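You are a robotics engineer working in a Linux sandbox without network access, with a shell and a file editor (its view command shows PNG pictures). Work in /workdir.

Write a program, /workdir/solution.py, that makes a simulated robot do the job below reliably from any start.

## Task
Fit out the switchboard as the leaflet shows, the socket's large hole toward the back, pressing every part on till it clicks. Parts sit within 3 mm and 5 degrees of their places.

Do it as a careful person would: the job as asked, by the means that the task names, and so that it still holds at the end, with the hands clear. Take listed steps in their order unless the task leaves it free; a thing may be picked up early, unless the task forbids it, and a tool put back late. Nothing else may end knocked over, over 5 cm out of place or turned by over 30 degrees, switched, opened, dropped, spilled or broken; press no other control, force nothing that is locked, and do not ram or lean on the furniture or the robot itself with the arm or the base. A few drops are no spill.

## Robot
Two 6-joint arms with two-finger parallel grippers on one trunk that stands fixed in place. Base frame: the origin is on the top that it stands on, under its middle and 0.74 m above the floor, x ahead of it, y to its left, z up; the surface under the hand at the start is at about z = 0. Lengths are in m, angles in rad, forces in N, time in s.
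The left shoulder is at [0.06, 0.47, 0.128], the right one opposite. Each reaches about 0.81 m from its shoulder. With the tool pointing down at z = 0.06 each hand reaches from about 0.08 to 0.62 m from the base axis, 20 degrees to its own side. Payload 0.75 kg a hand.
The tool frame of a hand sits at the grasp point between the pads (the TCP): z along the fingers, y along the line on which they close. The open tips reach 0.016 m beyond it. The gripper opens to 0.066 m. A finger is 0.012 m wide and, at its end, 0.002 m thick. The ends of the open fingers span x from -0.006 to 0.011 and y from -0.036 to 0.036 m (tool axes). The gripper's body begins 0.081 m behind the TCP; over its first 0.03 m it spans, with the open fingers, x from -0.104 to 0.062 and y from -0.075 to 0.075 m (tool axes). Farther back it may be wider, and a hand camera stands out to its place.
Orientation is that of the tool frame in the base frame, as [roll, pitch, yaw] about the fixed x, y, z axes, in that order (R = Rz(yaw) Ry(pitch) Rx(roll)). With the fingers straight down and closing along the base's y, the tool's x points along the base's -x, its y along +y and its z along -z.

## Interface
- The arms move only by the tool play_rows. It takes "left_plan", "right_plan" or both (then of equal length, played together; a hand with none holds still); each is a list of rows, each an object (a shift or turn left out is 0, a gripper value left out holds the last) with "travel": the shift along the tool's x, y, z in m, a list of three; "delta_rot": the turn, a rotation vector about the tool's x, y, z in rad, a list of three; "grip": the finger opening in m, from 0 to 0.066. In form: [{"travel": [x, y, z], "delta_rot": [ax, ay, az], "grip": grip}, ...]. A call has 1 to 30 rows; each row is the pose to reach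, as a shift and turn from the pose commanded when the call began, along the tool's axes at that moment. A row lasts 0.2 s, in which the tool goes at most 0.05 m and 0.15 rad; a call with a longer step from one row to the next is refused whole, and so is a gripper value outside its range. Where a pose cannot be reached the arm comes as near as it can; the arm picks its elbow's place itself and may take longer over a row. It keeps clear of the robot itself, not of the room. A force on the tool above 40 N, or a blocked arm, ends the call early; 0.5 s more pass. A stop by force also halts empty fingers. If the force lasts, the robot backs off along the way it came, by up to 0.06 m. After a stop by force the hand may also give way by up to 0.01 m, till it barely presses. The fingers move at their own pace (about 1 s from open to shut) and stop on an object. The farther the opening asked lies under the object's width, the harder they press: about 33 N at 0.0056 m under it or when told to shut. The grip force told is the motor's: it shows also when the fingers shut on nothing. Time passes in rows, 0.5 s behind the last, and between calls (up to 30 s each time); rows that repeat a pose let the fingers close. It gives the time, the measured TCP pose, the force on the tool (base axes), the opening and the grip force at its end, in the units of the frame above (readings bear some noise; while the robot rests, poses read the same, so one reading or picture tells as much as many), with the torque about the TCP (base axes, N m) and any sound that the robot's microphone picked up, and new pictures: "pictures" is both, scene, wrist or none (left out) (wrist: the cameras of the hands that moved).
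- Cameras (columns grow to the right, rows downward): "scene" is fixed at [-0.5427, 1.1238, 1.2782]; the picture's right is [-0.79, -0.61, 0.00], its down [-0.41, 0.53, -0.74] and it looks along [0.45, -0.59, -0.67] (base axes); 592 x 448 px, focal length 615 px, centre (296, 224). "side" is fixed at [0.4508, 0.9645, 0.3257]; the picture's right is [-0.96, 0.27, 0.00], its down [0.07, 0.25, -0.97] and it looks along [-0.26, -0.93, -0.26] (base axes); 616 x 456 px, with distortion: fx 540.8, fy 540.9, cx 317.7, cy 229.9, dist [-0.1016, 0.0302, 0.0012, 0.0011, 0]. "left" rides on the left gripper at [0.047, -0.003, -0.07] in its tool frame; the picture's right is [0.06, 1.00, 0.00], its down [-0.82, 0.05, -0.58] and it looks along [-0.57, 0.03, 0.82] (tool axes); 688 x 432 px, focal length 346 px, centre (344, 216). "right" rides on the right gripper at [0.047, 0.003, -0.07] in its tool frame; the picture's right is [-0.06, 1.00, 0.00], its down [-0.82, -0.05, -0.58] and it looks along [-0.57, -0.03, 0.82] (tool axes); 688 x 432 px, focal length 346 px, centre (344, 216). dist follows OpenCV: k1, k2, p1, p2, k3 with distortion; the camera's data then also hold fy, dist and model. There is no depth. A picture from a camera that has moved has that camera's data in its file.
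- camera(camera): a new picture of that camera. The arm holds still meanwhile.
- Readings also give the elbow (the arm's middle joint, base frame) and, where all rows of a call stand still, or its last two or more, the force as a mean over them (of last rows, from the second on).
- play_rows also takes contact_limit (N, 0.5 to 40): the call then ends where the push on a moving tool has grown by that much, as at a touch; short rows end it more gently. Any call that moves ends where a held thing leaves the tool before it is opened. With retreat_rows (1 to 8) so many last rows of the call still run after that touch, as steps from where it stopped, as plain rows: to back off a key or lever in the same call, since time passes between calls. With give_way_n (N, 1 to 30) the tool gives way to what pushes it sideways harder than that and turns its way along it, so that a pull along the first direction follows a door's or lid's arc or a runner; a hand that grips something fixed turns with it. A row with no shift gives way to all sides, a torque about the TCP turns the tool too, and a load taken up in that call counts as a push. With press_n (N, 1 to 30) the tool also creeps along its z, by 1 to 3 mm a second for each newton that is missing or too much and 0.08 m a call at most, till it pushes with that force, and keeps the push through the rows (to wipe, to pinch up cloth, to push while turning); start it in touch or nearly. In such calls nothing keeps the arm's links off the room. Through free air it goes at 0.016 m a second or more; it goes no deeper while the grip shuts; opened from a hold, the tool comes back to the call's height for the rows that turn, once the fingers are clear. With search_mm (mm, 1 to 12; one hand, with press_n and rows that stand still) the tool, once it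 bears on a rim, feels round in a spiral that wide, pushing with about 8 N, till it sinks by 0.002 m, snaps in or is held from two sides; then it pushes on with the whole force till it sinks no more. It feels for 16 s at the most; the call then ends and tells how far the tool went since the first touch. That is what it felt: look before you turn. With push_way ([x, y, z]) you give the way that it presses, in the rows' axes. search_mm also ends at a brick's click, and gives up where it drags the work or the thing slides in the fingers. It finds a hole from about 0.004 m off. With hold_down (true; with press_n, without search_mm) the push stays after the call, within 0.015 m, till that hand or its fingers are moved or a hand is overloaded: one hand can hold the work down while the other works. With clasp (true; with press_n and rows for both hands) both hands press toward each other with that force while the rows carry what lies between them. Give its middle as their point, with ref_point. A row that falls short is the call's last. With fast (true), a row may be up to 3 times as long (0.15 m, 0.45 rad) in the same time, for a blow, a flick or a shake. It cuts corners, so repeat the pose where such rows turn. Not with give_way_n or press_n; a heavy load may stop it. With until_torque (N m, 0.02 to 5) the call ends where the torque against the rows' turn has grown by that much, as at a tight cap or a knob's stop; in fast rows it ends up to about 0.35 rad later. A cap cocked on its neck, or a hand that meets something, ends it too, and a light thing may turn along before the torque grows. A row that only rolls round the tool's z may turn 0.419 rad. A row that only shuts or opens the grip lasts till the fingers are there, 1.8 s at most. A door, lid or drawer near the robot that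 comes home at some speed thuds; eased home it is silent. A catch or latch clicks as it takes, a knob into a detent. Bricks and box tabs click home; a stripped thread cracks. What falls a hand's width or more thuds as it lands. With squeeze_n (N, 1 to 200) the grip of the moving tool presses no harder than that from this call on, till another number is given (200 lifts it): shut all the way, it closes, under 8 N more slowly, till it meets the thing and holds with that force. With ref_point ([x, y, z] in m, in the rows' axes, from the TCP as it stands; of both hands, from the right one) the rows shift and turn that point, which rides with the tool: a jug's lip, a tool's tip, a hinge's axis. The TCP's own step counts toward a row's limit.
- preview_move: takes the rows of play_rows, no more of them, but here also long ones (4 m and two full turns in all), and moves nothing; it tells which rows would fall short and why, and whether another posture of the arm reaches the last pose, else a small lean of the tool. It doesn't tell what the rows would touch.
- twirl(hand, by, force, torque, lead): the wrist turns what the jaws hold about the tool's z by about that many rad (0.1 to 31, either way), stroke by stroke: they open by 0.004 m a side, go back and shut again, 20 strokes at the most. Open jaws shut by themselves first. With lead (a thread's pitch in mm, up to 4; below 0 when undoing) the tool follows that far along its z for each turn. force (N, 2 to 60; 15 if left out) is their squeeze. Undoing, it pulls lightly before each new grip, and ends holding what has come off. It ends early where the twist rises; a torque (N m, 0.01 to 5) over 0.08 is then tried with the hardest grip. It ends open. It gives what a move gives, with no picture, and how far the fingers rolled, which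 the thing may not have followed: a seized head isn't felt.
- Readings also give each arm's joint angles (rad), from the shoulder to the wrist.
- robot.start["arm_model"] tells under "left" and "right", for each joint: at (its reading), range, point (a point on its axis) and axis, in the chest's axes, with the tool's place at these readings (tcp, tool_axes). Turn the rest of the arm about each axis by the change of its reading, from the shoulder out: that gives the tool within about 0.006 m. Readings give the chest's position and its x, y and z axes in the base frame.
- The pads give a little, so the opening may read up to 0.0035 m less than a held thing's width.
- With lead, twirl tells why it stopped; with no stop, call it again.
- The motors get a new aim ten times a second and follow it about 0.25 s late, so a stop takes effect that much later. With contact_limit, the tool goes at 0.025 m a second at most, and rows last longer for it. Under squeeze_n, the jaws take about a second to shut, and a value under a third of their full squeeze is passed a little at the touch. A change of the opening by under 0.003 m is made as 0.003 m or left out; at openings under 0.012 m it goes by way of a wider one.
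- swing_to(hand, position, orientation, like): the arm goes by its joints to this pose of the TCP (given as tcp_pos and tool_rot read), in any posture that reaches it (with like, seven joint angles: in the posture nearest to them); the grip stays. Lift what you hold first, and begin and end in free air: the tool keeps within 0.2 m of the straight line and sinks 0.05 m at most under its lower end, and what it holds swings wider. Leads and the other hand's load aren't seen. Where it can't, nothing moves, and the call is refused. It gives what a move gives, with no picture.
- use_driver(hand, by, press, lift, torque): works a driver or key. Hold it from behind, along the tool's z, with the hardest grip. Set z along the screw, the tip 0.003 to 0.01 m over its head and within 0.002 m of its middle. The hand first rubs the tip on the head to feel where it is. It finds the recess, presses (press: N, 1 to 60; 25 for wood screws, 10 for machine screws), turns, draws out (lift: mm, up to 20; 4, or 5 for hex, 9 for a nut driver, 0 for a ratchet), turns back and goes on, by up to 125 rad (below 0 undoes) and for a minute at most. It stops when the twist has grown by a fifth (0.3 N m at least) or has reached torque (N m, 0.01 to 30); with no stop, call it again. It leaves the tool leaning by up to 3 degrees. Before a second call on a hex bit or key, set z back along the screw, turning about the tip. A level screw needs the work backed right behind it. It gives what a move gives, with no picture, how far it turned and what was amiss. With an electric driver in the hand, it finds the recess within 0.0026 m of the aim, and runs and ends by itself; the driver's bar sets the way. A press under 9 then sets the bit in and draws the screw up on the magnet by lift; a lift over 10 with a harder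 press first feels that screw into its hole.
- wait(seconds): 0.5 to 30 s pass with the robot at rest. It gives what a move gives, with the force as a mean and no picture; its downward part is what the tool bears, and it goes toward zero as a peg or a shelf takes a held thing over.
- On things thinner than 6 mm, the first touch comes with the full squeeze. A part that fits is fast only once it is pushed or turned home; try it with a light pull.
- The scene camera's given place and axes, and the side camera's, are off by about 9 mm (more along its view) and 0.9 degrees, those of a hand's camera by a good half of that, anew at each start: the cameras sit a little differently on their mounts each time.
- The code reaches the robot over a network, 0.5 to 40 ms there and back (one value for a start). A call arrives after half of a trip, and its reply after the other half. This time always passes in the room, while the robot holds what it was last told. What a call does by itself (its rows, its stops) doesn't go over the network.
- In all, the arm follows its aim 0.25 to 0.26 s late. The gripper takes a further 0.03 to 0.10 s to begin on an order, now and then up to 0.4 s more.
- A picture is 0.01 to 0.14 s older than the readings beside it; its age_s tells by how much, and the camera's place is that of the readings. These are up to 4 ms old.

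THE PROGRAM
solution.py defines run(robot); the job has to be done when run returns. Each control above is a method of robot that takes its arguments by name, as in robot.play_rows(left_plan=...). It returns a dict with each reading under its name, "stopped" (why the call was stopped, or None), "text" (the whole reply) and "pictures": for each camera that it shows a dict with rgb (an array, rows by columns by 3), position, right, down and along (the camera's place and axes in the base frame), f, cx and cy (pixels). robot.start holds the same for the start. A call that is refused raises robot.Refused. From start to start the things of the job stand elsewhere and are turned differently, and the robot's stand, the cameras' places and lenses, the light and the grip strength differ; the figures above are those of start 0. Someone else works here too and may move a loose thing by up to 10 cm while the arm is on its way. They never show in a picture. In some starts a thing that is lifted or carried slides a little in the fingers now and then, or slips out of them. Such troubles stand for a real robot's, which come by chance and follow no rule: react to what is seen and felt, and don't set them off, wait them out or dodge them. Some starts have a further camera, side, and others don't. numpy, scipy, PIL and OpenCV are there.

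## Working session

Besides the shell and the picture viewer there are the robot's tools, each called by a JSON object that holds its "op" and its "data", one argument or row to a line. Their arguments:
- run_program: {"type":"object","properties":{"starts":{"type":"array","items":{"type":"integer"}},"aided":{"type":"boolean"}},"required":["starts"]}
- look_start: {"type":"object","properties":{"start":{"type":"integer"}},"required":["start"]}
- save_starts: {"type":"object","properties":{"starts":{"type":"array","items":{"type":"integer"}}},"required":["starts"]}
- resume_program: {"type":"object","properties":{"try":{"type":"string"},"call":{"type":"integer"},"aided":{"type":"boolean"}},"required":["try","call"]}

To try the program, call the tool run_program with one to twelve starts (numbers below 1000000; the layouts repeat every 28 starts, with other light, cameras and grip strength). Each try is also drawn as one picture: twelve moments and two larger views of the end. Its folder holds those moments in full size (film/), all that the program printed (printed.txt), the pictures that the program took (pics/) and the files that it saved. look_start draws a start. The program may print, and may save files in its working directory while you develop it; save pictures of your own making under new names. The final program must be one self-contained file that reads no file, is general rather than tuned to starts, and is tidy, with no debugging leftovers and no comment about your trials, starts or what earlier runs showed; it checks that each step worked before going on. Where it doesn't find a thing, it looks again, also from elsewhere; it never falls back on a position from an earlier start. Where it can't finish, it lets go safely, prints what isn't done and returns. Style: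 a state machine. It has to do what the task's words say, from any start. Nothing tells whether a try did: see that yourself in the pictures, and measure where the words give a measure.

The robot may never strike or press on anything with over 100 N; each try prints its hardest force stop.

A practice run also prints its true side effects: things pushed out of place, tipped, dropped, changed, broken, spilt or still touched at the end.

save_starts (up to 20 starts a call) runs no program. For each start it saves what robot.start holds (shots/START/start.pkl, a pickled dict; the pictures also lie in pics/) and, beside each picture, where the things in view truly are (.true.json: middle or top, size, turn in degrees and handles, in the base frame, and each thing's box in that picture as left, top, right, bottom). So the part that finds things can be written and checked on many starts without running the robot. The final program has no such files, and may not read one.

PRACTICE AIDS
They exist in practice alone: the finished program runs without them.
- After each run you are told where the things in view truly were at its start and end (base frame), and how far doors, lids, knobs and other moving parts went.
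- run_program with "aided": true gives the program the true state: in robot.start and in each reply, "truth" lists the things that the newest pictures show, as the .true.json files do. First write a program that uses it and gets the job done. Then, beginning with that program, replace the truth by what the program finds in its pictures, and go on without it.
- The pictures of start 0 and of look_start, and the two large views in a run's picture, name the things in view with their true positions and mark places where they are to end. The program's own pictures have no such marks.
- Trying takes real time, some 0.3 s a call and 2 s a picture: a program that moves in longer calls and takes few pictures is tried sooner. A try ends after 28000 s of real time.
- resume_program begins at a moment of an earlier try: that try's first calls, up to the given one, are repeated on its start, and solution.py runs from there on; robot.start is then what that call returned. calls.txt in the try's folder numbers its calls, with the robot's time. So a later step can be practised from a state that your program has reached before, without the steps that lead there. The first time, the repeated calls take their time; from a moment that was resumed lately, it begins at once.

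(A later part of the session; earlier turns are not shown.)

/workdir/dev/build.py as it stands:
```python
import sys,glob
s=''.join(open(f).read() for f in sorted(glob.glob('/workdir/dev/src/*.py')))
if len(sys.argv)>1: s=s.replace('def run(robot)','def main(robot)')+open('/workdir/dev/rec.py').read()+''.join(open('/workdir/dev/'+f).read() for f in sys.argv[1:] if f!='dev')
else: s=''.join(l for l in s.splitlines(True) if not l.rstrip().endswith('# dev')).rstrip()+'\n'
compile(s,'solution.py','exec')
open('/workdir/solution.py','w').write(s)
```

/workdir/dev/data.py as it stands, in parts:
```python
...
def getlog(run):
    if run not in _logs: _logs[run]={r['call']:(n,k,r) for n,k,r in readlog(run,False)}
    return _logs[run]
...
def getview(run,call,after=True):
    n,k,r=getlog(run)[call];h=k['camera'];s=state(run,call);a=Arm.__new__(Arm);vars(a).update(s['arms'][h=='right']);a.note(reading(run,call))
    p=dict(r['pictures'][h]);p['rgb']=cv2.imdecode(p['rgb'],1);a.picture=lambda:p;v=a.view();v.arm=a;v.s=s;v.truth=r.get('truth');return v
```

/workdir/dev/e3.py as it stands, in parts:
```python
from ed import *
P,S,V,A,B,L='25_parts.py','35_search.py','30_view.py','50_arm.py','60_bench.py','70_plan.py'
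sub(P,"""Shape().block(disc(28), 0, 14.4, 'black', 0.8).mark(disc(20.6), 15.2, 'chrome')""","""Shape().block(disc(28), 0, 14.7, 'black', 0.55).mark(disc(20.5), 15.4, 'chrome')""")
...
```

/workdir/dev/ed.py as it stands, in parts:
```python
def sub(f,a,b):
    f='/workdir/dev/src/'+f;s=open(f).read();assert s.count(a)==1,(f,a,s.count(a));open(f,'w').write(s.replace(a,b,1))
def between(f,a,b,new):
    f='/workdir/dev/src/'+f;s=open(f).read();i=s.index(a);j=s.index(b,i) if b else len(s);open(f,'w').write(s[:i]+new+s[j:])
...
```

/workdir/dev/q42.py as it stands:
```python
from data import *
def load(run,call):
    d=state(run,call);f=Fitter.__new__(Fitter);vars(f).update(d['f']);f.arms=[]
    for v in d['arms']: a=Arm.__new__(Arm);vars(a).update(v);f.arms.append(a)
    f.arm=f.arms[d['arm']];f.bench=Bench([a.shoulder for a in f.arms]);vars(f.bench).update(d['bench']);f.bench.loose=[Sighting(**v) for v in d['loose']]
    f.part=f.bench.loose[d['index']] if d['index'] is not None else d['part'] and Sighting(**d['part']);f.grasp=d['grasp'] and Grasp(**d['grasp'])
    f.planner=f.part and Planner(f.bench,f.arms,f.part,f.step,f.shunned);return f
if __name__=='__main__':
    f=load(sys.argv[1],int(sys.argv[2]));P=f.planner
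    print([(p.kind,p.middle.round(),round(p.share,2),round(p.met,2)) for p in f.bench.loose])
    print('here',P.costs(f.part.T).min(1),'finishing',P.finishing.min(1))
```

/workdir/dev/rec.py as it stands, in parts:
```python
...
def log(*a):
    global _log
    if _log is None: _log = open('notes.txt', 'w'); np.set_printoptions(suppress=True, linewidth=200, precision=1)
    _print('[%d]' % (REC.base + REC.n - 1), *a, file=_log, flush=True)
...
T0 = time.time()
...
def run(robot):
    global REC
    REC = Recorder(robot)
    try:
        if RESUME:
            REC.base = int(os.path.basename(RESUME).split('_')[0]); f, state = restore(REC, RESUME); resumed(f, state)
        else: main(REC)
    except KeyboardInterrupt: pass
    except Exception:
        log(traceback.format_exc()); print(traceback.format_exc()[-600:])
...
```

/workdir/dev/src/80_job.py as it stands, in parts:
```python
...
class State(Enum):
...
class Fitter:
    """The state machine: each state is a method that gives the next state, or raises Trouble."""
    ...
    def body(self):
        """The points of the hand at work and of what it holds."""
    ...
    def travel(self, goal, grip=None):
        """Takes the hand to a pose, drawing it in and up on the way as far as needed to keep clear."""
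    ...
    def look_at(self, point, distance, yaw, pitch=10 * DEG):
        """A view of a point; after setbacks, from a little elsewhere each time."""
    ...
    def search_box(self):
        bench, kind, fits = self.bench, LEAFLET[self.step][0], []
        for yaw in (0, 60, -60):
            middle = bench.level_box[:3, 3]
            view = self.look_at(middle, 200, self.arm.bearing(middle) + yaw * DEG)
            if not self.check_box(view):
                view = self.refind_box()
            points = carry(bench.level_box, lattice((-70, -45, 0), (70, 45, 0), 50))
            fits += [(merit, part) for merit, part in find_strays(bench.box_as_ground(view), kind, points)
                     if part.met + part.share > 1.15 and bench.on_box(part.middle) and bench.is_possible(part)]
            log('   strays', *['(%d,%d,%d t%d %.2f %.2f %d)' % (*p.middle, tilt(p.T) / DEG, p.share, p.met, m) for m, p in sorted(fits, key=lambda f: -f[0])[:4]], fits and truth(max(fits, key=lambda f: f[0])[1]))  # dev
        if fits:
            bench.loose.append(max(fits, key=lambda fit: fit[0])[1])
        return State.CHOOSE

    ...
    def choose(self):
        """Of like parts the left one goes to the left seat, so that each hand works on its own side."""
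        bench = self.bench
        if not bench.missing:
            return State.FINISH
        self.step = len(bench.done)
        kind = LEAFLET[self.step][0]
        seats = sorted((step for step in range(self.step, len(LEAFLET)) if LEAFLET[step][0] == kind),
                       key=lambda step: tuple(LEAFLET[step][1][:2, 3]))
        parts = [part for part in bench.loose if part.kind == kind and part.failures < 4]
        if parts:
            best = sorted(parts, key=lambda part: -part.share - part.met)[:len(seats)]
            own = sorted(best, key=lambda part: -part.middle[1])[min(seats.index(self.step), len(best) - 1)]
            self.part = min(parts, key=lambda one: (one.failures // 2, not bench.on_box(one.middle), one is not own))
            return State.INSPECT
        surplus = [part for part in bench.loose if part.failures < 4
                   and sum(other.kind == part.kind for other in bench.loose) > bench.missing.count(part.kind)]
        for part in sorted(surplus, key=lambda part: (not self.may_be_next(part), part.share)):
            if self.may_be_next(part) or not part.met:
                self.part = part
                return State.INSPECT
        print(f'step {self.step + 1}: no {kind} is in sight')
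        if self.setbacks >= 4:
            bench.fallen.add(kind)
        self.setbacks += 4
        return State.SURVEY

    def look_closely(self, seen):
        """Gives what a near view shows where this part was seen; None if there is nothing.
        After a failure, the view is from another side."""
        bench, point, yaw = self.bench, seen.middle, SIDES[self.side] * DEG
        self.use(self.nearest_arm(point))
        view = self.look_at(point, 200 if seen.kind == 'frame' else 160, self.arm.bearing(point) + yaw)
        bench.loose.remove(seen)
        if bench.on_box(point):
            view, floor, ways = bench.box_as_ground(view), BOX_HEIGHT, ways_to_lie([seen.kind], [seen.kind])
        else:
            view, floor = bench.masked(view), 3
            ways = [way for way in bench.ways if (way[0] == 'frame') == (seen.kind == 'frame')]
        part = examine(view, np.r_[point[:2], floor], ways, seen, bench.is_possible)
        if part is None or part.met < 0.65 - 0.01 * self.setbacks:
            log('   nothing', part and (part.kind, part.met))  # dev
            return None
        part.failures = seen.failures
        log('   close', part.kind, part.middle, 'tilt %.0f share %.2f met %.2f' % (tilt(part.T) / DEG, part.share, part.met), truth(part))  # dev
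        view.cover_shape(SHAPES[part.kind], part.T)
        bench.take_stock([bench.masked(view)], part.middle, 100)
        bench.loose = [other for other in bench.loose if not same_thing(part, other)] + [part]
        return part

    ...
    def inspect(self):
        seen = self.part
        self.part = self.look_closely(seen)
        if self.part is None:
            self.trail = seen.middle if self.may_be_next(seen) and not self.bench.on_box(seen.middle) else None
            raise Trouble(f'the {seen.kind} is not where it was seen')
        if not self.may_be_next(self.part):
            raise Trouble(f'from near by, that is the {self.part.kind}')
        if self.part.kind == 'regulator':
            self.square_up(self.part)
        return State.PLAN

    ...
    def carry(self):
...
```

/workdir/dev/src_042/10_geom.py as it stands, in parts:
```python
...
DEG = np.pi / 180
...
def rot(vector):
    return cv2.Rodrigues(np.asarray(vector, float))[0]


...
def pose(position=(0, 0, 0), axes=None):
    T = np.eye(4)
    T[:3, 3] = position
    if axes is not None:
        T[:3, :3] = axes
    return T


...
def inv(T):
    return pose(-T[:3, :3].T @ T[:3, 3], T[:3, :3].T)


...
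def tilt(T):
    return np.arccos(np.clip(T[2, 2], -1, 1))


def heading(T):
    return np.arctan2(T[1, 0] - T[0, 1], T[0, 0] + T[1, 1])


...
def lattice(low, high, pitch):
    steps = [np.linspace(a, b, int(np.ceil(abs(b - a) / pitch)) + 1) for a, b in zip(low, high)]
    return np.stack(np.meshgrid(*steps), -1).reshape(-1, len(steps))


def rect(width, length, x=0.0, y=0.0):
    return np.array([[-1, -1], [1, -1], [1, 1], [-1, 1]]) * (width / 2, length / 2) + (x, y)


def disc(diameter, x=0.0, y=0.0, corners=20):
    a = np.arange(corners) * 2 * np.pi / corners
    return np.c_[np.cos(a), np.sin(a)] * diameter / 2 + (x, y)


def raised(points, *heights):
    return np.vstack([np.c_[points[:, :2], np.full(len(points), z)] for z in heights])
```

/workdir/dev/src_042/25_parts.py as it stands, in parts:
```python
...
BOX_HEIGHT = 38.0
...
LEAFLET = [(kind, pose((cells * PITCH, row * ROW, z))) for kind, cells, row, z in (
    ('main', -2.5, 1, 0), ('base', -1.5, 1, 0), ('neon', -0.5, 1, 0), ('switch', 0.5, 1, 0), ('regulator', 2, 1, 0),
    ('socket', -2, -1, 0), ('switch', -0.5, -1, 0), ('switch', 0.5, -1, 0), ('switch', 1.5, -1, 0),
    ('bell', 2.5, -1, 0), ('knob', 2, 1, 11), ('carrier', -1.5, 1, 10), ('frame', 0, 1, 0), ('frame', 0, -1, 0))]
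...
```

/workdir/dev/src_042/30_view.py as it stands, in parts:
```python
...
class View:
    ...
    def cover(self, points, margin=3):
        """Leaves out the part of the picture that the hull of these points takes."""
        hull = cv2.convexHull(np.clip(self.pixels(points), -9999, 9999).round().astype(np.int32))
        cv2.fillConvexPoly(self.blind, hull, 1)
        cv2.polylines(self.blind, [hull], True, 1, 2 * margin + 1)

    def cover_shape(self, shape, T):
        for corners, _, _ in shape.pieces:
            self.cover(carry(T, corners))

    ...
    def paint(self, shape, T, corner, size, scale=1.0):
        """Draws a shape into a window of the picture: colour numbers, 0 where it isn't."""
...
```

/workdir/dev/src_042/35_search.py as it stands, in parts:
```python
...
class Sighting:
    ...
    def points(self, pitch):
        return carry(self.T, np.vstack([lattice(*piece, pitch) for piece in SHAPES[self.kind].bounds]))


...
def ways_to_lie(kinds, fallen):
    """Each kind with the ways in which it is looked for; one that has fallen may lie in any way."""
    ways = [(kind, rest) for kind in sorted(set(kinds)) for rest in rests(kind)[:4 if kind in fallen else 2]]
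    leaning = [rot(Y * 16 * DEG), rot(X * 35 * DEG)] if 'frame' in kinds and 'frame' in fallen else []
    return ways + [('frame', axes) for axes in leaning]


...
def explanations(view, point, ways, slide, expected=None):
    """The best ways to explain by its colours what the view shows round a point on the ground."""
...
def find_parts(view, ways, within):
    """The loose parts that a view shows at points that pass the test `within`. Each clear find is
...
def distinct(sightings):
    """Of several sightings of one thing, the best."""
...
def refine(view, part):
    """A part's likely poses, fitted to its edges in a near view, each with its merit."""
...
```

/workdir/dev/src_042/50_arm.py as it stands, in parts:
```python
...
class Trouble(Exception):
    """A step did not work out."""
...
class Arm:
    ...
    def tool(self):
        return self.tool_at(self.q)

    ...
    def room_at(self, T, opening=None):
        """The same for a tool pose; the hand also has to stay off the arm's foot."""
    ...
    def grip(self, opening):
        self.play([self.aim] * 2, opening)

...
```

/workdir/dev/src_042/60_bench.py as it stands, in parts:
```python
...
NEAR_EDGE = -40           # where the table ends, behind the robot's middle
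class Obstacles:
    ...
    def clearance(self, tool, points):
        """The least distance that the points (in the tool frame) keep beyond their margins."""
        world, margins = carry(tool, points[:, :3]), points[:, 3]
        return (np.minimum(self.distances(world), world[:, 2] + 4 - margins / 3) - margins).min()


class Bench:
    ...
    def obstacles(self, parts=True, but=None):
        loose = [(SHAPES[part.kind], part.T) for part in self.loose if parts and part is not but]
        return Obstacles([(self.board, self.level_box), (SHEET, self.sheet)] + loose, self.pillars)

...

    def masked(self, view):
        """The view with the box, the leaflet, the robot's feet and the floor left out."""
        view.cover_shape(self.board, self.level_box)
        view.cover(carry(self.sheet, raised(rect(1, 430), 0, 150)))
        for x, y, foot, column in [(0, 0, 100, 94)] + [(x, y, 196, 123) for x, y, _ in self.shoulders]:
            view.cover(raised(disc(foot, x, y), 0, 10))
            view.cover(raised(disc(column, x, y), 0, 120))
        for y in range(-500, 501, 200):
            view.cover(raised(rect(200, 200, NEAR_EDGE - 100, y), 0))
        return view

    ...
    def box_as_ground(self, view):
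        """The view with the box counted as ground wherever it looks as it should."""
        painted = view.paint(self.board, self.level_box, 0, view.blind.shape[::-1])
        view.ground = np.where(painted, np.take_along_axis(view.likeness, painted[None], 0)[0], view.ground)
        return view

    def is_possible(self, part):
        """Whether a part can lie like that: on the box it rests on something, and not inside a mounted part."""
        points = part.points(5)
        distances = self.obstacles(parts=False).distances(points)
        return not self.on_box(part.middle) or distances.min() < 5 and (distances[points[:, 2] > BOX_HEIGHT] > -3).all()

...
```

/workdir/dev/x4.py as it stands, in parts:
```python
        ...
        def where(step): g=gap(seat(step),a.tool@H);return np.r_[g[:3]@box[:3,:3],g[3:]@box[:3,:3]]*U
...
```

View /tmp/a.png

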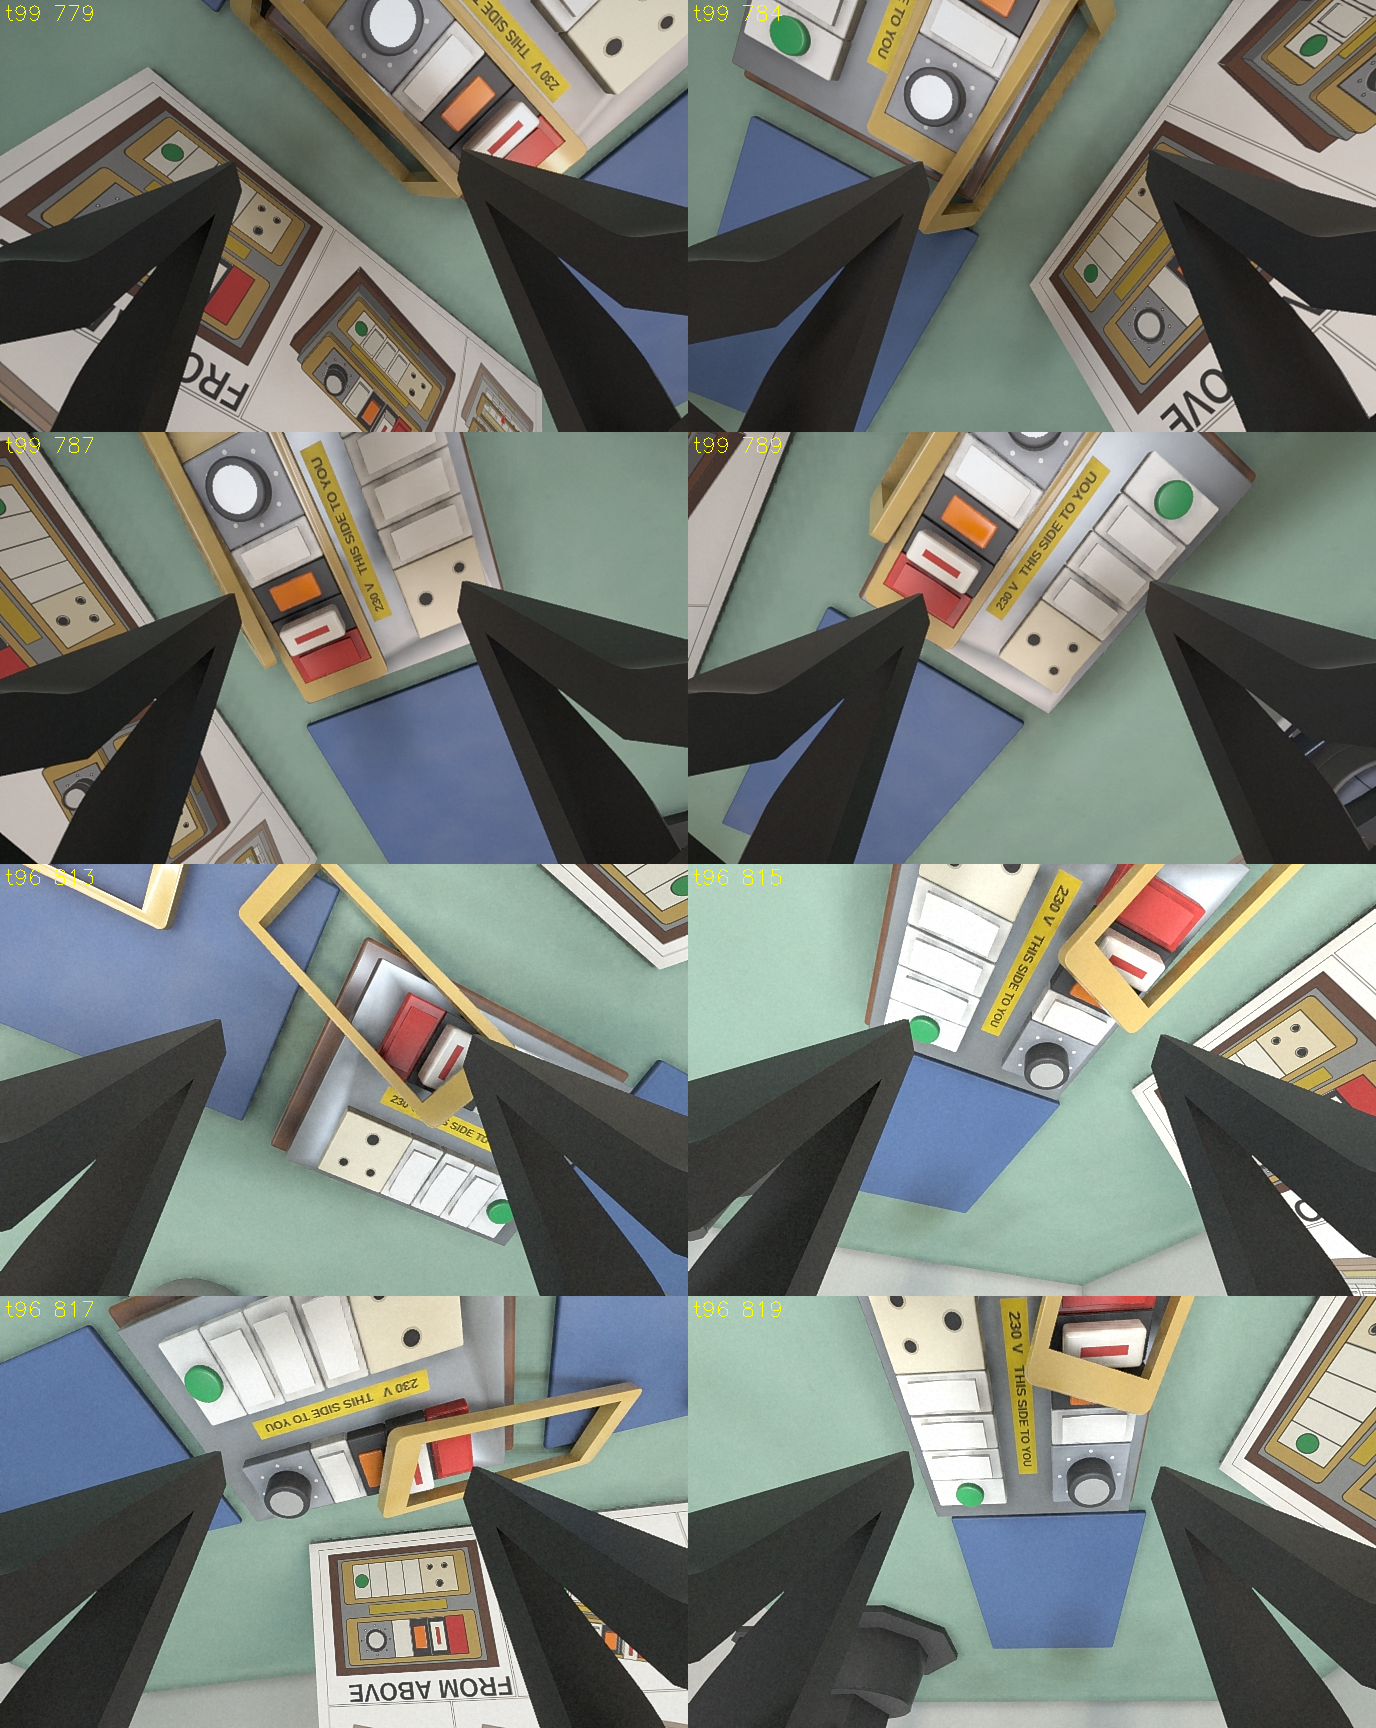

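```bash
cd /workdir/dev; cat > q78.py <<'EOF'
from q42 import *
import lib,time
def tr(v):
    return [(np.array(t['centre'])*1e3,t['tilt']) for t in v.truth or [] if 'frame' in t['name']]
ways=[('frame',R) for R in (np.eye(3),rot(Y*20*DEG),rot(X*35*DEG),rot(X*65*DEG))]
for spec in sys.argv[1:]:
    run,a,b=spec.split(':');a,b=int(a),int(b);L=getlog(run);f=load(run,b);bench=f.bench
    for c in sorted(L):
        if L[c][0]=='camera' and a<=c<=b:
            v=getview(run,c);t=time.time()
            v2=bench.masked(getview(run,c));A=find_parts(v2,ways,lambda p:True)
            v=bench.box_as_ground(v);pts=carry(bench.level_box,lattice((-100,-80,-20),(100,80,-20),60))
            rough=distinct([p for point in pts for p in explanations(v,point,ways,30)])
            fits=[x for p in rough[:4] for x in refine(v,p)]
            print(run,c,'masked',['(%d,%d,%d t%d %.2f)'%(*p.middle,tilt(p.T)/DEG,p.share) for p in A],'rough',['(%d,%d,%d t%d %.2f)'%(*p.middle,tilt(p.T)/DEG,p.share) for p in rough[:3]],'\n      fits',['(%d,%d,%d t%d s%.2f m%.2f %s)'%(*p.middle,tilt(p.T)/DEG,p.share,p.met,bench.is_possible(p)) for m,p in sorted(fits,key=lambda x:-x[0])[:3]],'%.0fs'%(time.time()-t),flush=True)
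    print(tr(v))
EOF
python3 q78.py 042_start99:774:791 042_start96:803:819
```

```text
042_start99 779 masked [] rough ['(316,-32,46 t66 0.22)', '(197,186,50 t20 0.00)', '(327,183,50 t20 0.00)'] 
      fits ['(318,-31,27 t64 s0.37 m0.86 True)', '(318,-32,28 t64 s0.37 m0.86 True)', '(318,-32,28 t64 s0.37 m0.86 True)'] 13s
042_start99 781 masked ['(318,-26,31 t68 0.32)'] rough ['(319,-22,46 t69 0.35)', '(298,168,22 t3 0.01)', '(150,-102,50 t17 0.00)'] 
      fits ['(317,-30,27 t64 s0.53 m0.90 True)', '(317,-30,27 t64 s0.54 m0.90 True)', '(317,-30,27 t64 s0.54 m0.90 True)'] 9s
042_start99 784 masked [] rough ['(317,-28,46 t68 0.25)', '(264,-165,38 t39 0.01)', '(137,-184,46 t68 0.00)'] 
      fits ['(317,-28,33 t65 s0.40 m0.85 True)', '(317,-28,33 t65 s0.40 m0.84 True)', '(317,-28,33 t65 s0.40 m0.84 True)'] 14s
042_start99 787 masked [] rough ['(309,-22,46 t63 0.33)', '(390,32,22 t6 0.08)', '(119,-41,38 t36 0.00)'] 
      fits ['(309,-23,46 t63 s0.37 m0.79 False)', '(309,-21,46 t63 s0.37 m0.76 False)', '(310,-22,45 t63 s0.31 m0.59 True)'] 12s
042_start99 789 masked [] rough ['(313,-25,46 t62 0.16)', '(273,151,38 t35 0.00)', '(193,-123,46 t68 0.00)'] 
      fits ['(313,-33,43 t60 s0.13 m0.71 True)', '(312,-28,48 t60 s0.13 m0.57 True)', '(312,-30,48 t60 s0.13 m0.57 True)'] 11s
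042_start99 791 masked [] rough ['(308,-36,46 t68 0.23)', '(430,-81,22 t5 0.07)', '(298,168,22 t3 0.01)'] 
      fits ['(424,-77,19 t0 s0.15 m0.75 True)', '(425,-77,19 t0 s0.15 m0.73 True)', '(420,-81,24 t3 s0.14 m0.72 True)'] 12s
[(array([321., -30.,  28.]), 64), (array([281.,   7.,  43.]), 0)]
042_start96 808 masked ['(355,2,35 t24 0.36)'] rough ['(351,-1,50 t19 0.38)', '(268,-143,22 t5 0.05)', '(167,-126,38 t38 0.00)'] 
      fits ['(354,0,41 t21 s0.65 m0.92 True)', '(354,0,41 t21 s0.65 m0.92 True)', '(354,0,41 t21 s0.66 m0.92 True)'] 10s
042_start96 810 masked [] rough ['(353,3,50 t24 0.18)', '(347,-153,22 t4 0.00)', '(227,-63,38 t35 0.00)'] 
      fits ['(353,1,41 t22 s0.37 m0.97 True)', '(353,1,41 t22 s0.37 m0.97 True)', '(353,1,41 t22 s0.37 m0.97 True)'] 12s
042_start96 813 masked ['(351,-1,35 t17 0.27)'] rough ['(351,0,50 t23 0.29)', '(428,27,46 t69 0.07)', '(312,-159,38 t35 0.03)'] 
      fits ['(353,0,40 t22 s0.60 m0.92 True)', '(353,0,40 t22 s0.60 m0.92 True)', '(353,0,40 t22 s0.60 m0.92 True)'] 9s
042_start96 815 masked [] rough ['(348,6,50 t19 0.11)', '(396,-94,46 t68 0.27)', '(243,19,46 t66 0.00)'] 
      fits ['(354,1,41 t21 s0.16 m0.93 True)', '(354,1,41 t20 s0.16 m0.94 True)', '(354,1,41 t21 s0.15 m0.94 True)'] 12s
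042_start96 817 masked ['(359,1,35 t20 0.31)'] rough ['(348,-2,50 t24 0.48)', '(196,9,38 t38 0.00)', '(387,-293,38 t32 0.00)'] 
      fits ['(355,0,41 t21 s0.66 m0.95 True)', '(355,0,41 t21 s0.66 m0.95 True)', '(355,0,41 t21 s0.66 m0.95 True)'] 11s
042_start96 819 masked [] rough ['(341,0,38 t35 0.05)', '(278,-5,38 t38 0.01)', '(137,-216,46 t66 0.00)'] 
      fits [] 10s
[(array([350., 197.,  11.]), 0), (array([349.,  -4.,  41.]), 22)]
```

```bash
cd /workdir/dev; cat > e1.py <<'EOF'
from ed import *
B='60_bench.py'
between(B,'''    def masked(self, view):''','''    def is_possible''','''    def table_only(self, view):
        """The view with the leaflet, the robot's feet and the floor left out."""
        view.cover(carry(self.sheet, raised(rect(1, 430), 0, 150)))
        for x, y, foot, column in [(0, 0, 100, 94)] + [(x, y, 196, 123) for x, y, _ in self.shoulders]:
            view.cover(raised(disc(foot, x, y), 0, 10))
            view.cover(raised(disc(column, x, y), 0, 120))
        for y in range(-500, 501, 200):
            view.cover(raised(rect(200, 200, NEAR_EDGE - 100, y), 0))
        return view

    def masked(self, view):
        """The same with the box left out too."""
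        view.cover_shape(self.board, self.level_box)
        return self.table_only(view)

    def box_as_ground(self, view):
        """The same with the box counted as ground wherever it looks as it should."""
        painted = view.paint(self.board, self.level_box, 0, view.blind.shape[::-1])
        view.ground = np.where(painted, np.take_along_axis(view.likeness, painted[None], 0)[0], view.ground)
        return self.table_only(view)

    def on_box(self, part):
        """Whether a part lies on the box; a frame may also lean on it."""
        x, y, z = carry(inv(self.level_box), part.points(20) if part.kind == 'frame' else part.middle).T
        return ((abs(x) < 110) & (abs(y) < 88) & (z > -15)).any()

''')
sub(B,'self.on_box(part.middle)','self.on_box(part)')
sub('35_search.py','''[rot(Y * 16 * DEG), rot(X * 35 * DEG)] if 'frame' in kinds and 'frame' in fallen else []
    return ways + [('frame', axes) for axes in leaning]''','''(Y * 18, X * 35, X * 65) if 'frame' in kinds and 'frame' in fallen else ()
    return ways + [('frame', rot(lean * DEG)) for lean in leaning]''')
sub(J,'''        bench, kind, fits = self.bench, LEAFLET[self.step][0], []
''','''        bench, kind, fits = self.bench, LEAFLET[self.step][0], []
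        distance, lowest, pitch = (280, -30, 90) if kind == 'frame' else (200, 0, 50)
''')
sub(J,'self.look_at(middle, 200, self','self.look_at(middle, distance, self')
sub(J,'lattice((-70, -45, 0), (70, 45, 0), 50)','lattice((-70, -45, lowest), (70, 45, 0), pitch)')
sub(J,'bench.on_box(part.middle)','bench.on_box(part)')
sub(J,'bench.on_box(one.middle)','bench.on_box(one)')
sub(J,'bench.on_box(seen.middle)','bench.on_box(seen)')
sub(J,'''        if bench.on_box(point):
            view, floor, ways = bench.box_as_ground(view), BOX_HEIGHT, ways_to_lie([seen.kind], [seen.kind])
''','''        if bench.on_box(seen):
            view, ways = bench.box_as_ground(view), ways_to_lie([seen.kind], [seen.kind])
            floor = seen.points(20)[:, 2].min() if seen.kind == 'frame' else BOX_HEIGHT
''')
EOF
python3 e1.py; grep -n "on_box" src/*; python3 build.py; python3 lint.py u
cat > r.py <<'EOF'
RESUME='/workdir/runs/042_start99/states/773_SEARCH.pkl'
STOP_AT = lambda f, s: time.time() - T0 > 900
EOF
python3 build.py r.py
```

```text
src/60_bench.py:121:    def on_box(self, part):
src/60_bench.py:130:        return not self.on_box(part) or distances.min() < 5 and (distances[points[:, 2] > BOX_HEIGHT] > -3).all()
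src/80_job.py:213:                     if part.met + part.share > 1.15 and bench.on_box(part) and bench.is_possible(part)]
src/80_job.py:236:            self.part = min(parts, key=lambda one: (one.failures // 2, not bench.on_box(one), one is not own))
src/80_job.py:257:        if bench.on_box(seen):
src/80_job.py:292:            self.trail = seen.middle if self.may_be_next(seen) and not self.bench.on_box(seen) else None
unused ['_', '__init__', 'align', 'calibrate', 'choose', 'finish', 'insert', 'inspect', 'pick', 'plan', 'press', 'recover', 'search', 'search_box', 'survey', 'tamp', 'verify']
```

{"op": "resume_program", "data": {
  "try": "042_start99",
  "call": 773,
  "aided": true
}}

```text
start 99: the program ran to its end; ended at 1450 s after 17 calls; force stops 0; side effects: none; picture: runs/043_start99/film.png
truly, at the start (base frame, m): switchboard box middle [0.243, 0.007, 0.019], turned -90.0 degrees; red main switch middle [0.175, 0.334, 0.017], turned 19.0 degrees; black fuse base middle [0.203, -0.239, 0.019], turned -90.0 degrees; orange neon indicator middle [0.203, 0.203, 0.02], turned -90.0 degrees; white switch module middle [0.203, -0.137, 0.02], turned -90.0 degrees; grey fan regulator middle [0.174, -0.384, 0.024], turned 73.0 degrees; three pin socket module middle [0.203, 0.267, 0.019], turned -90.0 degrees; white switch module middle [0.222, 0.417, 0.013], turned 71.0 degrees; white switch module middle [0.298, 0.155, 0.02], turned -90.0 degrees; white switch module middle [0.298, -0.141, 0.02], turned -90.0 degrees; green bell push middle [0.279, -0.307, 0.017], turned -24.0 degrees; china fuse carrier middle [0.203, 0.153, 0.017], turned -90.0 degrees; black regulator knob middle [0.113, -0.271, 0.008], turned 157.0 degrees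; gold cover frame middle [0.314, 0.414, 0.009], turned 98.0 degrees; gold cover frame middle [0.309, -0.402, 0.008], turned 7.0 degrees; switchboard leaflet middle [0.492, 0.073, 0.133], turned -92.0 degrees
truly, at the end (base frame, m): switchboard box middle [0.243, 0.007, 0.019], turned -90.0 degrees; red main switch middle [0.281, 0.063, 0.037], turned 90.0 degrees; black fuse base middle [0.281, 0.041, 0.036], turned 90.0 degrees; orange neon indicator middle [0.281, 0.018, 0.037], turned -90.0 degrees; white switch module middle [0.205, -0.027, 0.037], turned -90.0 degrees; grey fan regulator middle [0.281, -0.038, 0.041], turned -90.0 degrees; three pin socket module middle [0.205, 0.052, 0.036], turned -90.0 degrees; white switch module middle [0.205, 0.018, 0.037], turned 90.0 degrees; white switch module middle [0.205, -0.004, 0.037], turned -90.0 degrees; white switch module middle [0.281, -0.004, 0.038], turned 91.0 degrees; green bell push middle [0.205, -0.049, 0.038], turned -90.0 degrees; china fuse carrier middle [0.281, 0.041, 0.051], turned -90.0 degrees; black regulator knob middle [0.281, -0.038, 0.056], turned 11.0 degrees; gold cover frame middle [0.321, -0.03, 0.028], turned -94.0 degrees; gold cover frame middle [0.281, 0.007, 0.043], turned -90.0 degrees; switchboard leaflet middle [0.492, 0.073, 0.133], turned -92.0 degrees
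```

```bash
cd /workdir/runs; cut -c1-250 043_start99/notes.txt | tail -30
```

```text
[773] == SEARCH 13 frame left t=1385 wall=861
[784]    loose
[784] == SEARCH_BOX 13 frame right t=0 wall=885
[786]    box [ 0.8 -0.5  0.2  0.  -0.   0. ] 0.88
[786]    strays (315,-36,36 t64 0.64 0.91 199873) (315,-36,36 t64 0.64 0.91 198672) (315,-36,36 t64 0.64 0.90 197912) (314,-36,36 t63 0.61 0.74 195375) | true frame [ 5.5  6.1 -8.5] t64 y-94
[788]    box [-0.6  0.7  0.6  0.4 -0.4  0. ] 0.89
[788]    strays (315,-36,36 t64 0.64 0.91 199873) (315,-36,36 t64 0.64 0.91 198672) (315,-36,36 t64 0.64 0.90 197912) (314,-36,36 t63 0.61 0.74 195375) | true frame [ 5.5  6.1 -8.5] t64 y-94
[790]    box [-0.1 -1.7 -0.1 -0.   0.3  0.1] 0.91
[790]    strays (315,-36,36 t64 0.64 0.91 199873) (315,-36,36 t64 0.64 0.91 198672) (315,-36,36 t64 0.64 0.90 197912) (314,-36,36 t63 0.61 0.74 195375) | true frame [ 5.5  6.1 -8.5] t64 y-94
[790] == CHOOSE 13 frame right t=0 wall=920
```

```bash
cd /workdir/dev; sed -i 's/^    global REC$/    global REC, T0\n    T0 = time.time()/' rec.py; python3 build.py r.py
```

```text
(no output)
```

{"op": "resume_program", "data": {
  "try": "042_start99",
  "call": 773,
  "aided": true
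}}

```text
start 99: the program ran to its end; ended at 1564 s after 78 calls; force stops 0; side effects: none; picture: runs/044_start99/film.png
truly, at the start (base frame, m): switchboard box middle [0.243, 0.007, 0.019], turned -90.0 degrees; red main switch middle [0.175, 0.334, 0.017], turned 19.0 degrees; black fuse base middle [0.203, -0.239, 0.019], turned -90.0 degrees; orange neon indicator middle [0.203, 0.203, 0.02], turned -90.0 degrees; white switch module middle [0.203, -0.137, 0.02], turned -90.0 degrees; grey fan regulator middle [0.174, -0.384, 0.024], turned 73.0 degrees; three pin socket module middle [0.203, 0.267, 0.019], turned -90.0 degrees; white switch module middle [0.222, 0.417, 0.013], turned 71.0 degrees; white switch module middle [0.298, 0.155, 0.02], turned -90.0 degrees; white switch module middle [0.298, -0.141, 0.02], turned -90.0 degrees; green bell push middle [0.279, -0.307, 0.017], turned -24.0 degrees; china fuse carrier middle [0.203, 0.153, 0.017], turned -90.0 degrees; black regulator knob middle [0.113, -0.271, 0.008], turned 157.0 degrees; gold cover frame middle [0.314, 0.414, 0.009], turned 98.0 degrees; gold cover frame middle [0.309, -0.402, 0.008], turned 7.0 degrees; switchboard leaflet middle [0.492, 0.073, 0.133], turned -92.0 degrees
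truly, at the end (base frame, m): switchboard box middle [0.243, 0.007, 0.019], turned -90.0 degrees; red main switch middle [0.281, 0.063, 0.037], turned 90.0 degrees; black fuse base middle [0.281, 0.041, 0.036], turned 90.0 degrees; orange neon indicator middle [0.281, 0.018, 0.037], turned -90.0 degrees; white switch module middle [0.205, -0.027, 0.037], turned -90.0 degrees; grey fan regulator middle [0.281, -0.038, 0.041], turned -90.0 degrees; three pin socket module middle [0.205, 0.052, 0.036], turned -90.0 degrees; white switch module middle [0.205, 0.018, 0.037], turned 90.0 degrees; white switch module middle [0.205, -0.004, 0.037], turned -90.0 degrees; white switch module middle [0.281, -0.004, 0.038], turned 91.0 degrees; green bell push middle [0.205, -0.049, 0.038], turned -90.0 degrees; china fuse carrier middle [0.281, 0.041, 0.051], turned -90.0 degrees; black regulator knob middle [0.281, -0.038, 0.056], turned 11.0 degrees; gold cover frame middle [0.205, 0.007, 0.043], turned 90.0 degrees; gold cover frame middle [0.281, 0.007, 0.043], turned -90.0 degrees; left module board middle [0.253, 0.267, 0.003], turned -90.0 degrees
the switchboard is fitted out
```

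```bash
cd /workdir/runs; cut -c1-200 044_start99/notes.txt | tail -n +9 | head -90
```

```text
[790]    strays (315,-36,36 t64 0.63 0.90 196270) (314,-38,37 t63 0.61 0.69 161643) (314,-34,29 t70 0.63 0.92 102428) (317,-33,31 t64 0.63 0.94 99400) | true frame [ 5.5  6.3 -8.5] t64 y-94
[790] == CHOOSE 13 frame right t=0 wall=59
[790] == INSPECT 13 frame right t=0 wall=59
[793]    examine frame t77 59841 0.86; frame t64 328409 0.86;
[793]    close frame [318.4 -31.6  26.7] tilt 64 share 0.47 met 0.86 | true frame [2.6 1.6 1.3] t64 y-94
[793] == PLAN 13 frame right t=0 wall=66
[793]    plan cost 37.9 (here 8.1, direct inf)
[794] == PICK 13 frame right t=1466 wall=75
[796]    second look [-1.4  0.7  1.7  0.7  0.5  0. ] 0.95
[799]    at grasp [ 0.9 -0.6 -1.2 -0.  -0.1 -0.2] 20.7
[800]    width 13.799999999999999 14.7
[801] == CARRY 13 frame right t=1480 wall=85
[802]    hold [ 0.9 -0.3 -0.2  0.2 -0.1  0.7] 0.94 | true frame [5.  1.2 0.1] t64 y-95
[802] == SET_DOWN 13 frame right t=0 wall=86
[806]    hold [-0.7 -0.1  2.7 -0.2  0.  -0. ] 0.95 | true frame [2.2 1.1 0.2] t0 y29
[808]    put down [-0.6 -0.1 -0.3 -0.   0.4 -0.1] [-2.1 -2.5  7.1]
[812] == INSPECT 13 frame right t=1503 wall=105
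[815]    examine frame t0 263725 0.89;
[815]    close frame [ 247.4 -212.6    9.8] tilt 0 share 0.32 met 0.89 | true frame [1.6 0.6 1.2] t0 y29
[815] == PLAN 13 frame right t=0 wall=111
[815]    plan cost 2.8 (here 0.6, direct 2.8)
[816] == PICK 13 frame right t=1512 wall=112
[818]    second look [ 0.4  0.5  0.3  0.4 -0.   0. ] 0.85
[822]    at grasp [ 1.1 -0.6  0.2 -0.3  0.  -0.1] 66.0
[823]    width 57.0 58.0
[824] == CARRY 13 frame right t=1523 wall=120
[825]    hold [-0.5 -0.   0.5 -0.1  0.1  0.3] 0.90 | true frame [0.5 0.9 0.7] t0 y28
[825] == ALIGN 13 frame right t=0 wall=122
[828]    hold [-0.  -0.1  0.1 -0.1  0.   0.3] 0.88 | true frame [3.  0.9 1.1] t0 y90
[828]    box [-0.8  2.  -0.   0.5 -0.2 -0.1] 0.78
[828] == INSERT 13 frame right t=0 wall=131
[830]    hold [-0.  -0.  -0.  -0.1  0.   0.3] 0.91 | true frame [ 2.8 -0.2  0.8] t0 y90
[830]    box [ 0.   0.3  0.3  0.6 -0.1 -0.1] 0.70
[832]    near [-0.4 -0.2]
[833]    peck [ 0.6 -0.2] [-0.5 -0.3  5.4] from [-0.3 -0.1 12.5  0.1 -0.1  0.2] [1.6 2.3 3.5]
[833] == PRESS 13 frame right t=1540 wall=143
[834]    push 0 [-0.4  0.5  0.7 -0.1 -0.1  0.2] [ 0.1 -0.3  1.9]
[835]    push 0 [-0.4  0.9  0.4  0.  -0.1  0.2] [-0.3 -0.1  5.7]
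[836]    push 4 [-0.3  1.1  0.2  0.1 -0.3  0.2] [-1.5 -1.5  8.5]
[837]    push 8 [-0.3  1.2  0.1  0.1 -0.3  0.2] [-0.6 -2.1 12.5]
[838]    push 12 [-0.3  1.3 -0.   0.1 -0.3  0.3] [ 0.8  2.1 19.2]
[839]    push 16 [-0.3  1.3 -0.1  0.1 -0.3  0.3] [-0.5 -0.7 20. ]
[840]    push 20 [-0.3  1.3 -0.2  0.2 -0.3  0.3] [-0.1  2.7 24.1]
[841]    heard snap
[841]    push 24 [-0.5  1.1 -1.2 -0.  -0.1  0.3] [-1.3 -2.8 26.4]
[845] == VERIFY 13 frame right t=1552 wall=160
[847]    box [-0.  -0.3  0.3  0.4 -0.2  0. ] 0.76
[847]    seated [-0.1  0.6 -0.8  0.3 -0.1  0. ] 0.91 | true frame [2.9 1.1 0.3] t0 y90
[847] == CHOOSE 13 frame right t=0 wall=163
[847] == FINISH 13 frame right t=0 wall=163
```

```bash
cd /workdir/dev; cat > r.py <<'EOF'
RESUME='/workdir/runs/044_start99/states/790_CHOOSE.pkl'
RESUME='/workdir/runs/042_start99/states/773_SEARCH.pkl'
_cp = checkpoint; _n = [0]; _rng = np.random.default_rng(int(time.time() * 1e3) % 100000 + os.getpid())
STOP_AT = lambda f, s: time.time() - T0 > 1500
def checkpoint(f, state):
    if state is State.ALIGN and time.time() - T0 < 1200:
        a = f.arm; b = f.bench; obs = b.obstacles(); log('   ROUND', _n[0], 'setbacks', f.setbacks); _n[0] += 1; f.setbacks = 0; f.shunned.clear()
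        for _ in range(300):
            p = carry(b.level_box, np.array([_rng.uniform(-140, 140), _rng.uniform(-110, 110), 0]))
            T = pose((*p[:2], _rng.uniform(80, 130)), rot(Z * (heading(b.box) + _rng.normal() * 0.5 + _rng.choice([0, np.pi])))) @ inv(f.hold)
            if a.room_at(T) > 0.05 and obs.clearance(T, f.body()) > 8:
                with suppress(Trouble): f.travel(T)
                a.grip(f.width + 4); a.grip(0); log('   FORCED DROP', f.part.kind, a.opening, a.tool[:3, 3]); raise_later.append(1); break
    _cp(f, state)
raise_later = []
_align = Fitter.align
def align(f):
    if raise_later: raise_later.clear(); raise Trouble('dropped')
    return _align(f)
Fitter.align = align
EOF
cp r.py drop4.py; python3 build.py r.py
```

```text
(no output)
```

{"op": "resume_program", "data": {
  "try": "042_start99",
  "call": 773,
  "aided": true
}}

```text
start 99: the program ran to its end; ended at 3021 s after 752 calls; force stops 0; side effects: none; picture: runs/045_start99/film.png
truly, at the start (base frame, m): switchboard box middle [0.243, 0.007, 0.019], turned -90.0 degrees; red main switch middle [0.175, 0.334, 0.017], turned 19.0 degrees; black fuse base middle [0.203, -0.239, 0.019], turned -90.0 degrees; orange neon indicator middle [0.203, 0.203, 0.02], turned -90.0 degrees; white switch module middle [0.203, -0.137, 0.02], turned -90.0 degrees; grey fan regulator middle [0.174, -0.384, 0.024], turned 73.0 degrees; three pin socket module middle [0.203, 0.267, 0.019], turned -90.0 degrees; white switch module middle [0.222, 0.417, 0.013], turned 71.0 degrees; white switch module middle [0.298, 0.155, 0.02], turned -90.0 degrees; white switch module middle [0.298, -0.141, 0.02], turned -90.0 degrees; green bell push middle [0.279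, -0.307, 0.017], turned -24.0 degrees; china fuse carrier middle [0.203, 0.153, 0.017], turned -90.0 degrees; black regulator knob middle [0.113, -0.271, 0.008], turned 157.0 degrees; gold cover frame middle [0.314, 0.414, 0.009], turned 98.0 degrees; gold cover frame middle [0.309, -0.402, 0.008], turned 7.0 degrees; switchboard leaflet middle [0.492, 0.073, 0.133], turned -92.0 degrees
truly, at the end (base frame, m): switchboard box middle [0.243, 0.007, 0.019], turned -90.0 degrees; red main switch middle [0.281, 0.063, 0.037], turned 90.0 degrees; black fuse base middle [0.281, 0.041, 0.036], turned 90.0 degrees; orange neon indicator middle [0.281, 0.018, 0.037], turned -90.0 degrees; white switch module middle [0.205, -0.027, 0.037], turned -90.0 degrees; grey fan regulator middle [0.281, -0.038, 0.041], turned -90.0 degrees; three pin socket module middle [0.205, 0.052, 0.036], turned -90.0 degrees; white switch module middle [0.205, 0.018, 0.037], turned 90.0 degrees; white switch module middle [0.205, -0.004, 0.037], turned -90.0 degrees; white switch module middle [0.281, -0.004, 0.038], turned 90.0 degrees; green bell push middle [0.205, -0.049, 0.038], turned -90.0 degrees; china fuse carrier middle [0.281, 0.041, 0.051], turned -89.0 degrees; black regulator knob middle [0.281, -0.038, 0.056], turned 11.0 degrees; gold cover frame middle [0.205, 0.007, 0.043], turned -90.0 degrees; gold cover frame middle [0.281, 0.007, 0.043], turned -90.0 degrees; left module board middle [0.253, 0.264, 0.003], turned -90.0 degrees
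step 14: dropped
step 14: dropped
step 14: dropped
step 14: dropped
step 14: dropped
step 14: dropped
step 14: dropped
step 14: dropped
step 14: dropped
step 14: dropped
step 14: dropped
step 14: dropped
step 14: dropped
step 14: dropped
step 14: dropped
not done: frame (in its seat, but not heard to click)
```

```bash
cd /workdir/runs; grep -E "ROUND|DROP|TROUBLE|close|shove|width|nothing|Trace" 045_start99/notes.txt | cut -c1-160 | head -120
```

```text
[793]    close frame [318.2 -31.2  26.5] tilt 64 share 0.47 met 0.87 | true frame [2.8 1.2 1.5] t64 y-94
[800]    width 13.4 14.7
[813]    close frame [328.  -33.6  25.7] tilt 63 share 0.51 met 0.87 | true frame [2.  1.6 2.3] t63 y-105
[820]    width 13.4 14.7
[834]    close frame [ 248.7 -212.5   10.4] tilt 0 share 0.34 met 0.90 | true frame [1.3 1.5 0.6] t0 y29
[841]    width 57.0 58.0
[843]    ROUND 0 setbacks 3
[846]    FORCED DROP frame 0.0 [ 264.5 -178.6   99.3]
[846] TROUBLE dropped
[859]    close frame [ 262.6 -186.1   10.3] tilt 0 share 0.34 met 0.87 | true frame [1.4 1.1 0.7] t0 y74
[866]    width 57.0 58.0
[868]    ROUND 1 setbacks 1
[872]    FORCED DROP frame 0.0 [263.3 -51.8 129. ]
[872] TROUBLE dropped
[891]    close frame [263.5 -94.   41.4] tilt 22 share 0.40 met 0.78 | true frame [2.5 1.  0.6] t22 y-104
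[898]    width 57.0 58.0
[900]    ROUND 2 setbacks 1
[903]    FORCED DROP frame 0.0 [151.4 -60.2 127.6]
[903] TROUBLE dropped
[916]    close frame [127.2 -71.9  13.3] tilt 20 share 0.42 met 0.87 | true frame [2.8 0.9 0.7] t19 y105
[925]    width 57.0 58.0
[927]    ROUND 3 setbacks 1
[930]    FORCED DROP frame 0.0 [234.  115.6 140.3]
[930] TROUBLE dropped
[943]    close frame [242.5 129.1  35.8] tilt 18 share 0.38 met 0.89 | true frame [2.5 1.9 0.2] t17 y106
[950]    width 57.0 58.0
[952]    ROUND 4 setbacks 1
[955]    FORCED DROP frame 0.0 [215.2 130.5 100.6]
[955] TROUBLE dropped
[968]    close frame [224.4 120.1  26.4] tilt 38 share 0.69 met 0.95 | true frame [2.6 2.9 0.6] t37 y22
[975]    width 57.0 58.0
[977]    ROUND 5 setbacks 1
[981]    FORCED DROP frame 0.0 [239.9  67.7 113. ]
[981] TROUBLE dropped
[1000]    close frame [243.8 109.8  41.1] tilt 22 share 0.51 met 0.93 | true frame [2.2 2.2 0.9] t21 y-98
[1008]    width 57.0 58.0
[1010]    ROUND 6 setbacks 1
[1014]    FORCED DROP frame 0.0 [165.9  34.1 111.9]
[1014] TROUBLE dropped
[1027]    close frame [130.5  44.2  33.2] tilt 23 share 0.71 met 0.94 | true frame [2.5 2.8 0.8] t22 y28
[1034]    width 57.0 58.0
[1036]    ROUND 7 setbacks 1
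[1039]    FORCED DROP frame 0.0 [247.6 109.8 128.3]
[1039] TROUBLE dropped
[1058]    close frame [260.1 120.1  39.3] tilt 19 share 0.44 met 0.87 | true frame [ 2.9  2.9 -0.3] t20 y84
[1065]    width 57.0 58.0
[1067]    ROUND 8 setbacks 1
[1071]    FORCED DROP frame 0.0 [293.2 -39.4 104.9]
[1071] TROUBLE dropped
[1087]    close frame [358.9 -52.5   5.3] tilt 0 share 0.38 met 0.87 | true frame [2.1 2.5 2.7] t178 y-91
[1096]    width 13.799999999999999 14.7
[1110]    close frame [245.5 290.2  10.1] tilt 0 share 0.45 met 0.93 | true frame [2.5 1.8 0.9] t180 y89
[1117]    width 57.0 58.0
[1119]    ROUND 9 setbacks 2
[1122]    FORCED DROP frame 0.0 [196.7   5.4 135.1]
[1122] TROUBLE dropped
[1138]    close frame [101.8 -20.   29.7] tilt 17 share 0.41 met 0.89 | true frame [2.2 2.  0.3] t163 y15
[1145]    width 57.0 58.0
[1158]    close frame [104.3 -19.7  29.8] tilt 19 share 0.40 met 0.84 | true frame [3.7 1.7 1.2] t162 y15
[1165]    width 57.0 58.0
[1178]    close frame [107.8 -18.2  29.6] tilt 18 share 0.42 met 0.82 | true frame [3.2 2.2 1.4] t162 y15
[1188]    width 57.0 58.0
[1203]    close frame [108.8 -17.9  28.8] tilt 20 share 0.61 met 0.77 | true frame [6.2 0.9 3.2] t161 y16
[1209]    shove [108.8 -17.9  28.8] tip [108.2  23.9  26. ] by [  -0. -162.    0.] lean 10
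[1231]    close frame [ 118.7 -144.1   14.6] tilt 10 share 0.38 met 0.86 | true frame [ 2.3  0.1 -0.6] t171 y26
[1238]    width 57.0 58.0
[1240]    ROUND 10 setbacks 6
[1243]    FORCED DROP frame 0.0 [186.6 -33.7 101.2]
[1243] TROUBLE dropped
[1262]    close frame [186.2 -33.1  49.2] tilt 16 share 0.51 met 0.92 | true frame [2.8 2.1 0.8] t165 y-58
[1269]    width 57.0 58.0
[1271]    ROUND 11 setbacks 1
[1274]    FORCED DROP frame 0.0 [183.   35.2 123.6]
[1274] TROUBLE dropped
[1290]    close frame [144.4  37.8  35.7] tilt 27 share 0.63 met 0.92 | true frame [2.6 3.2 0.3] t154 y-136
[1298]    width 57.0 58.0
[1300]    ROUND 12 setbacks 1
[1303]    FORCED DROP frame 0.0 [139.6 -15.9 109.9]
[1303] TROUBLE dropped
[1321]    close frame [137.1   1.4  11.9] tilt 20 share 0.24 met 0.89 | true frame [2.9 3.6 2.1] t161 y-90
[1331]    width 13.4 14.7
[1344]    close frame [ 251.9 -226.6   10.1] tilt 0 share 0.43 met 0.89 | true frame [2.1 0.6 0.9] t180 y0
[1351]    width 57.0 58.0
[1353]    ROUND 13 setbacks 2
[1356]    FORCED DROP frame 0.0 [ 218.5 -130.7  132.1]
[1356] TROUBLE dropped
[1369]    close frame [ 197.7 -132.3   34.5] tilt 17 share 0.43 met 0.92 | true frame [2.3 1.3 0.5] t163 y-90
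[1377]    width 57.0 58.0
[1379]    ROUND 14 setbacks 1
[1382]    FORCED DROP frame 0.0 [203.6  36.1 103. ]
[1382] TROUBLE dropped
[1404]    close frame [214.2  31.8  49.3] tilt 9 share 0.44 met 0.87 | true frame [2.8 4.2 2.7] t170 y-95
[1411]    width 57.3 58.0
[1424]    close frame [249.3 216.5  10.4] tilt 3 share 0.30 met 0.91 | true frame [2.7 2.5 0.6] t180 y-60
[1431]    width 57.0 58.0
```

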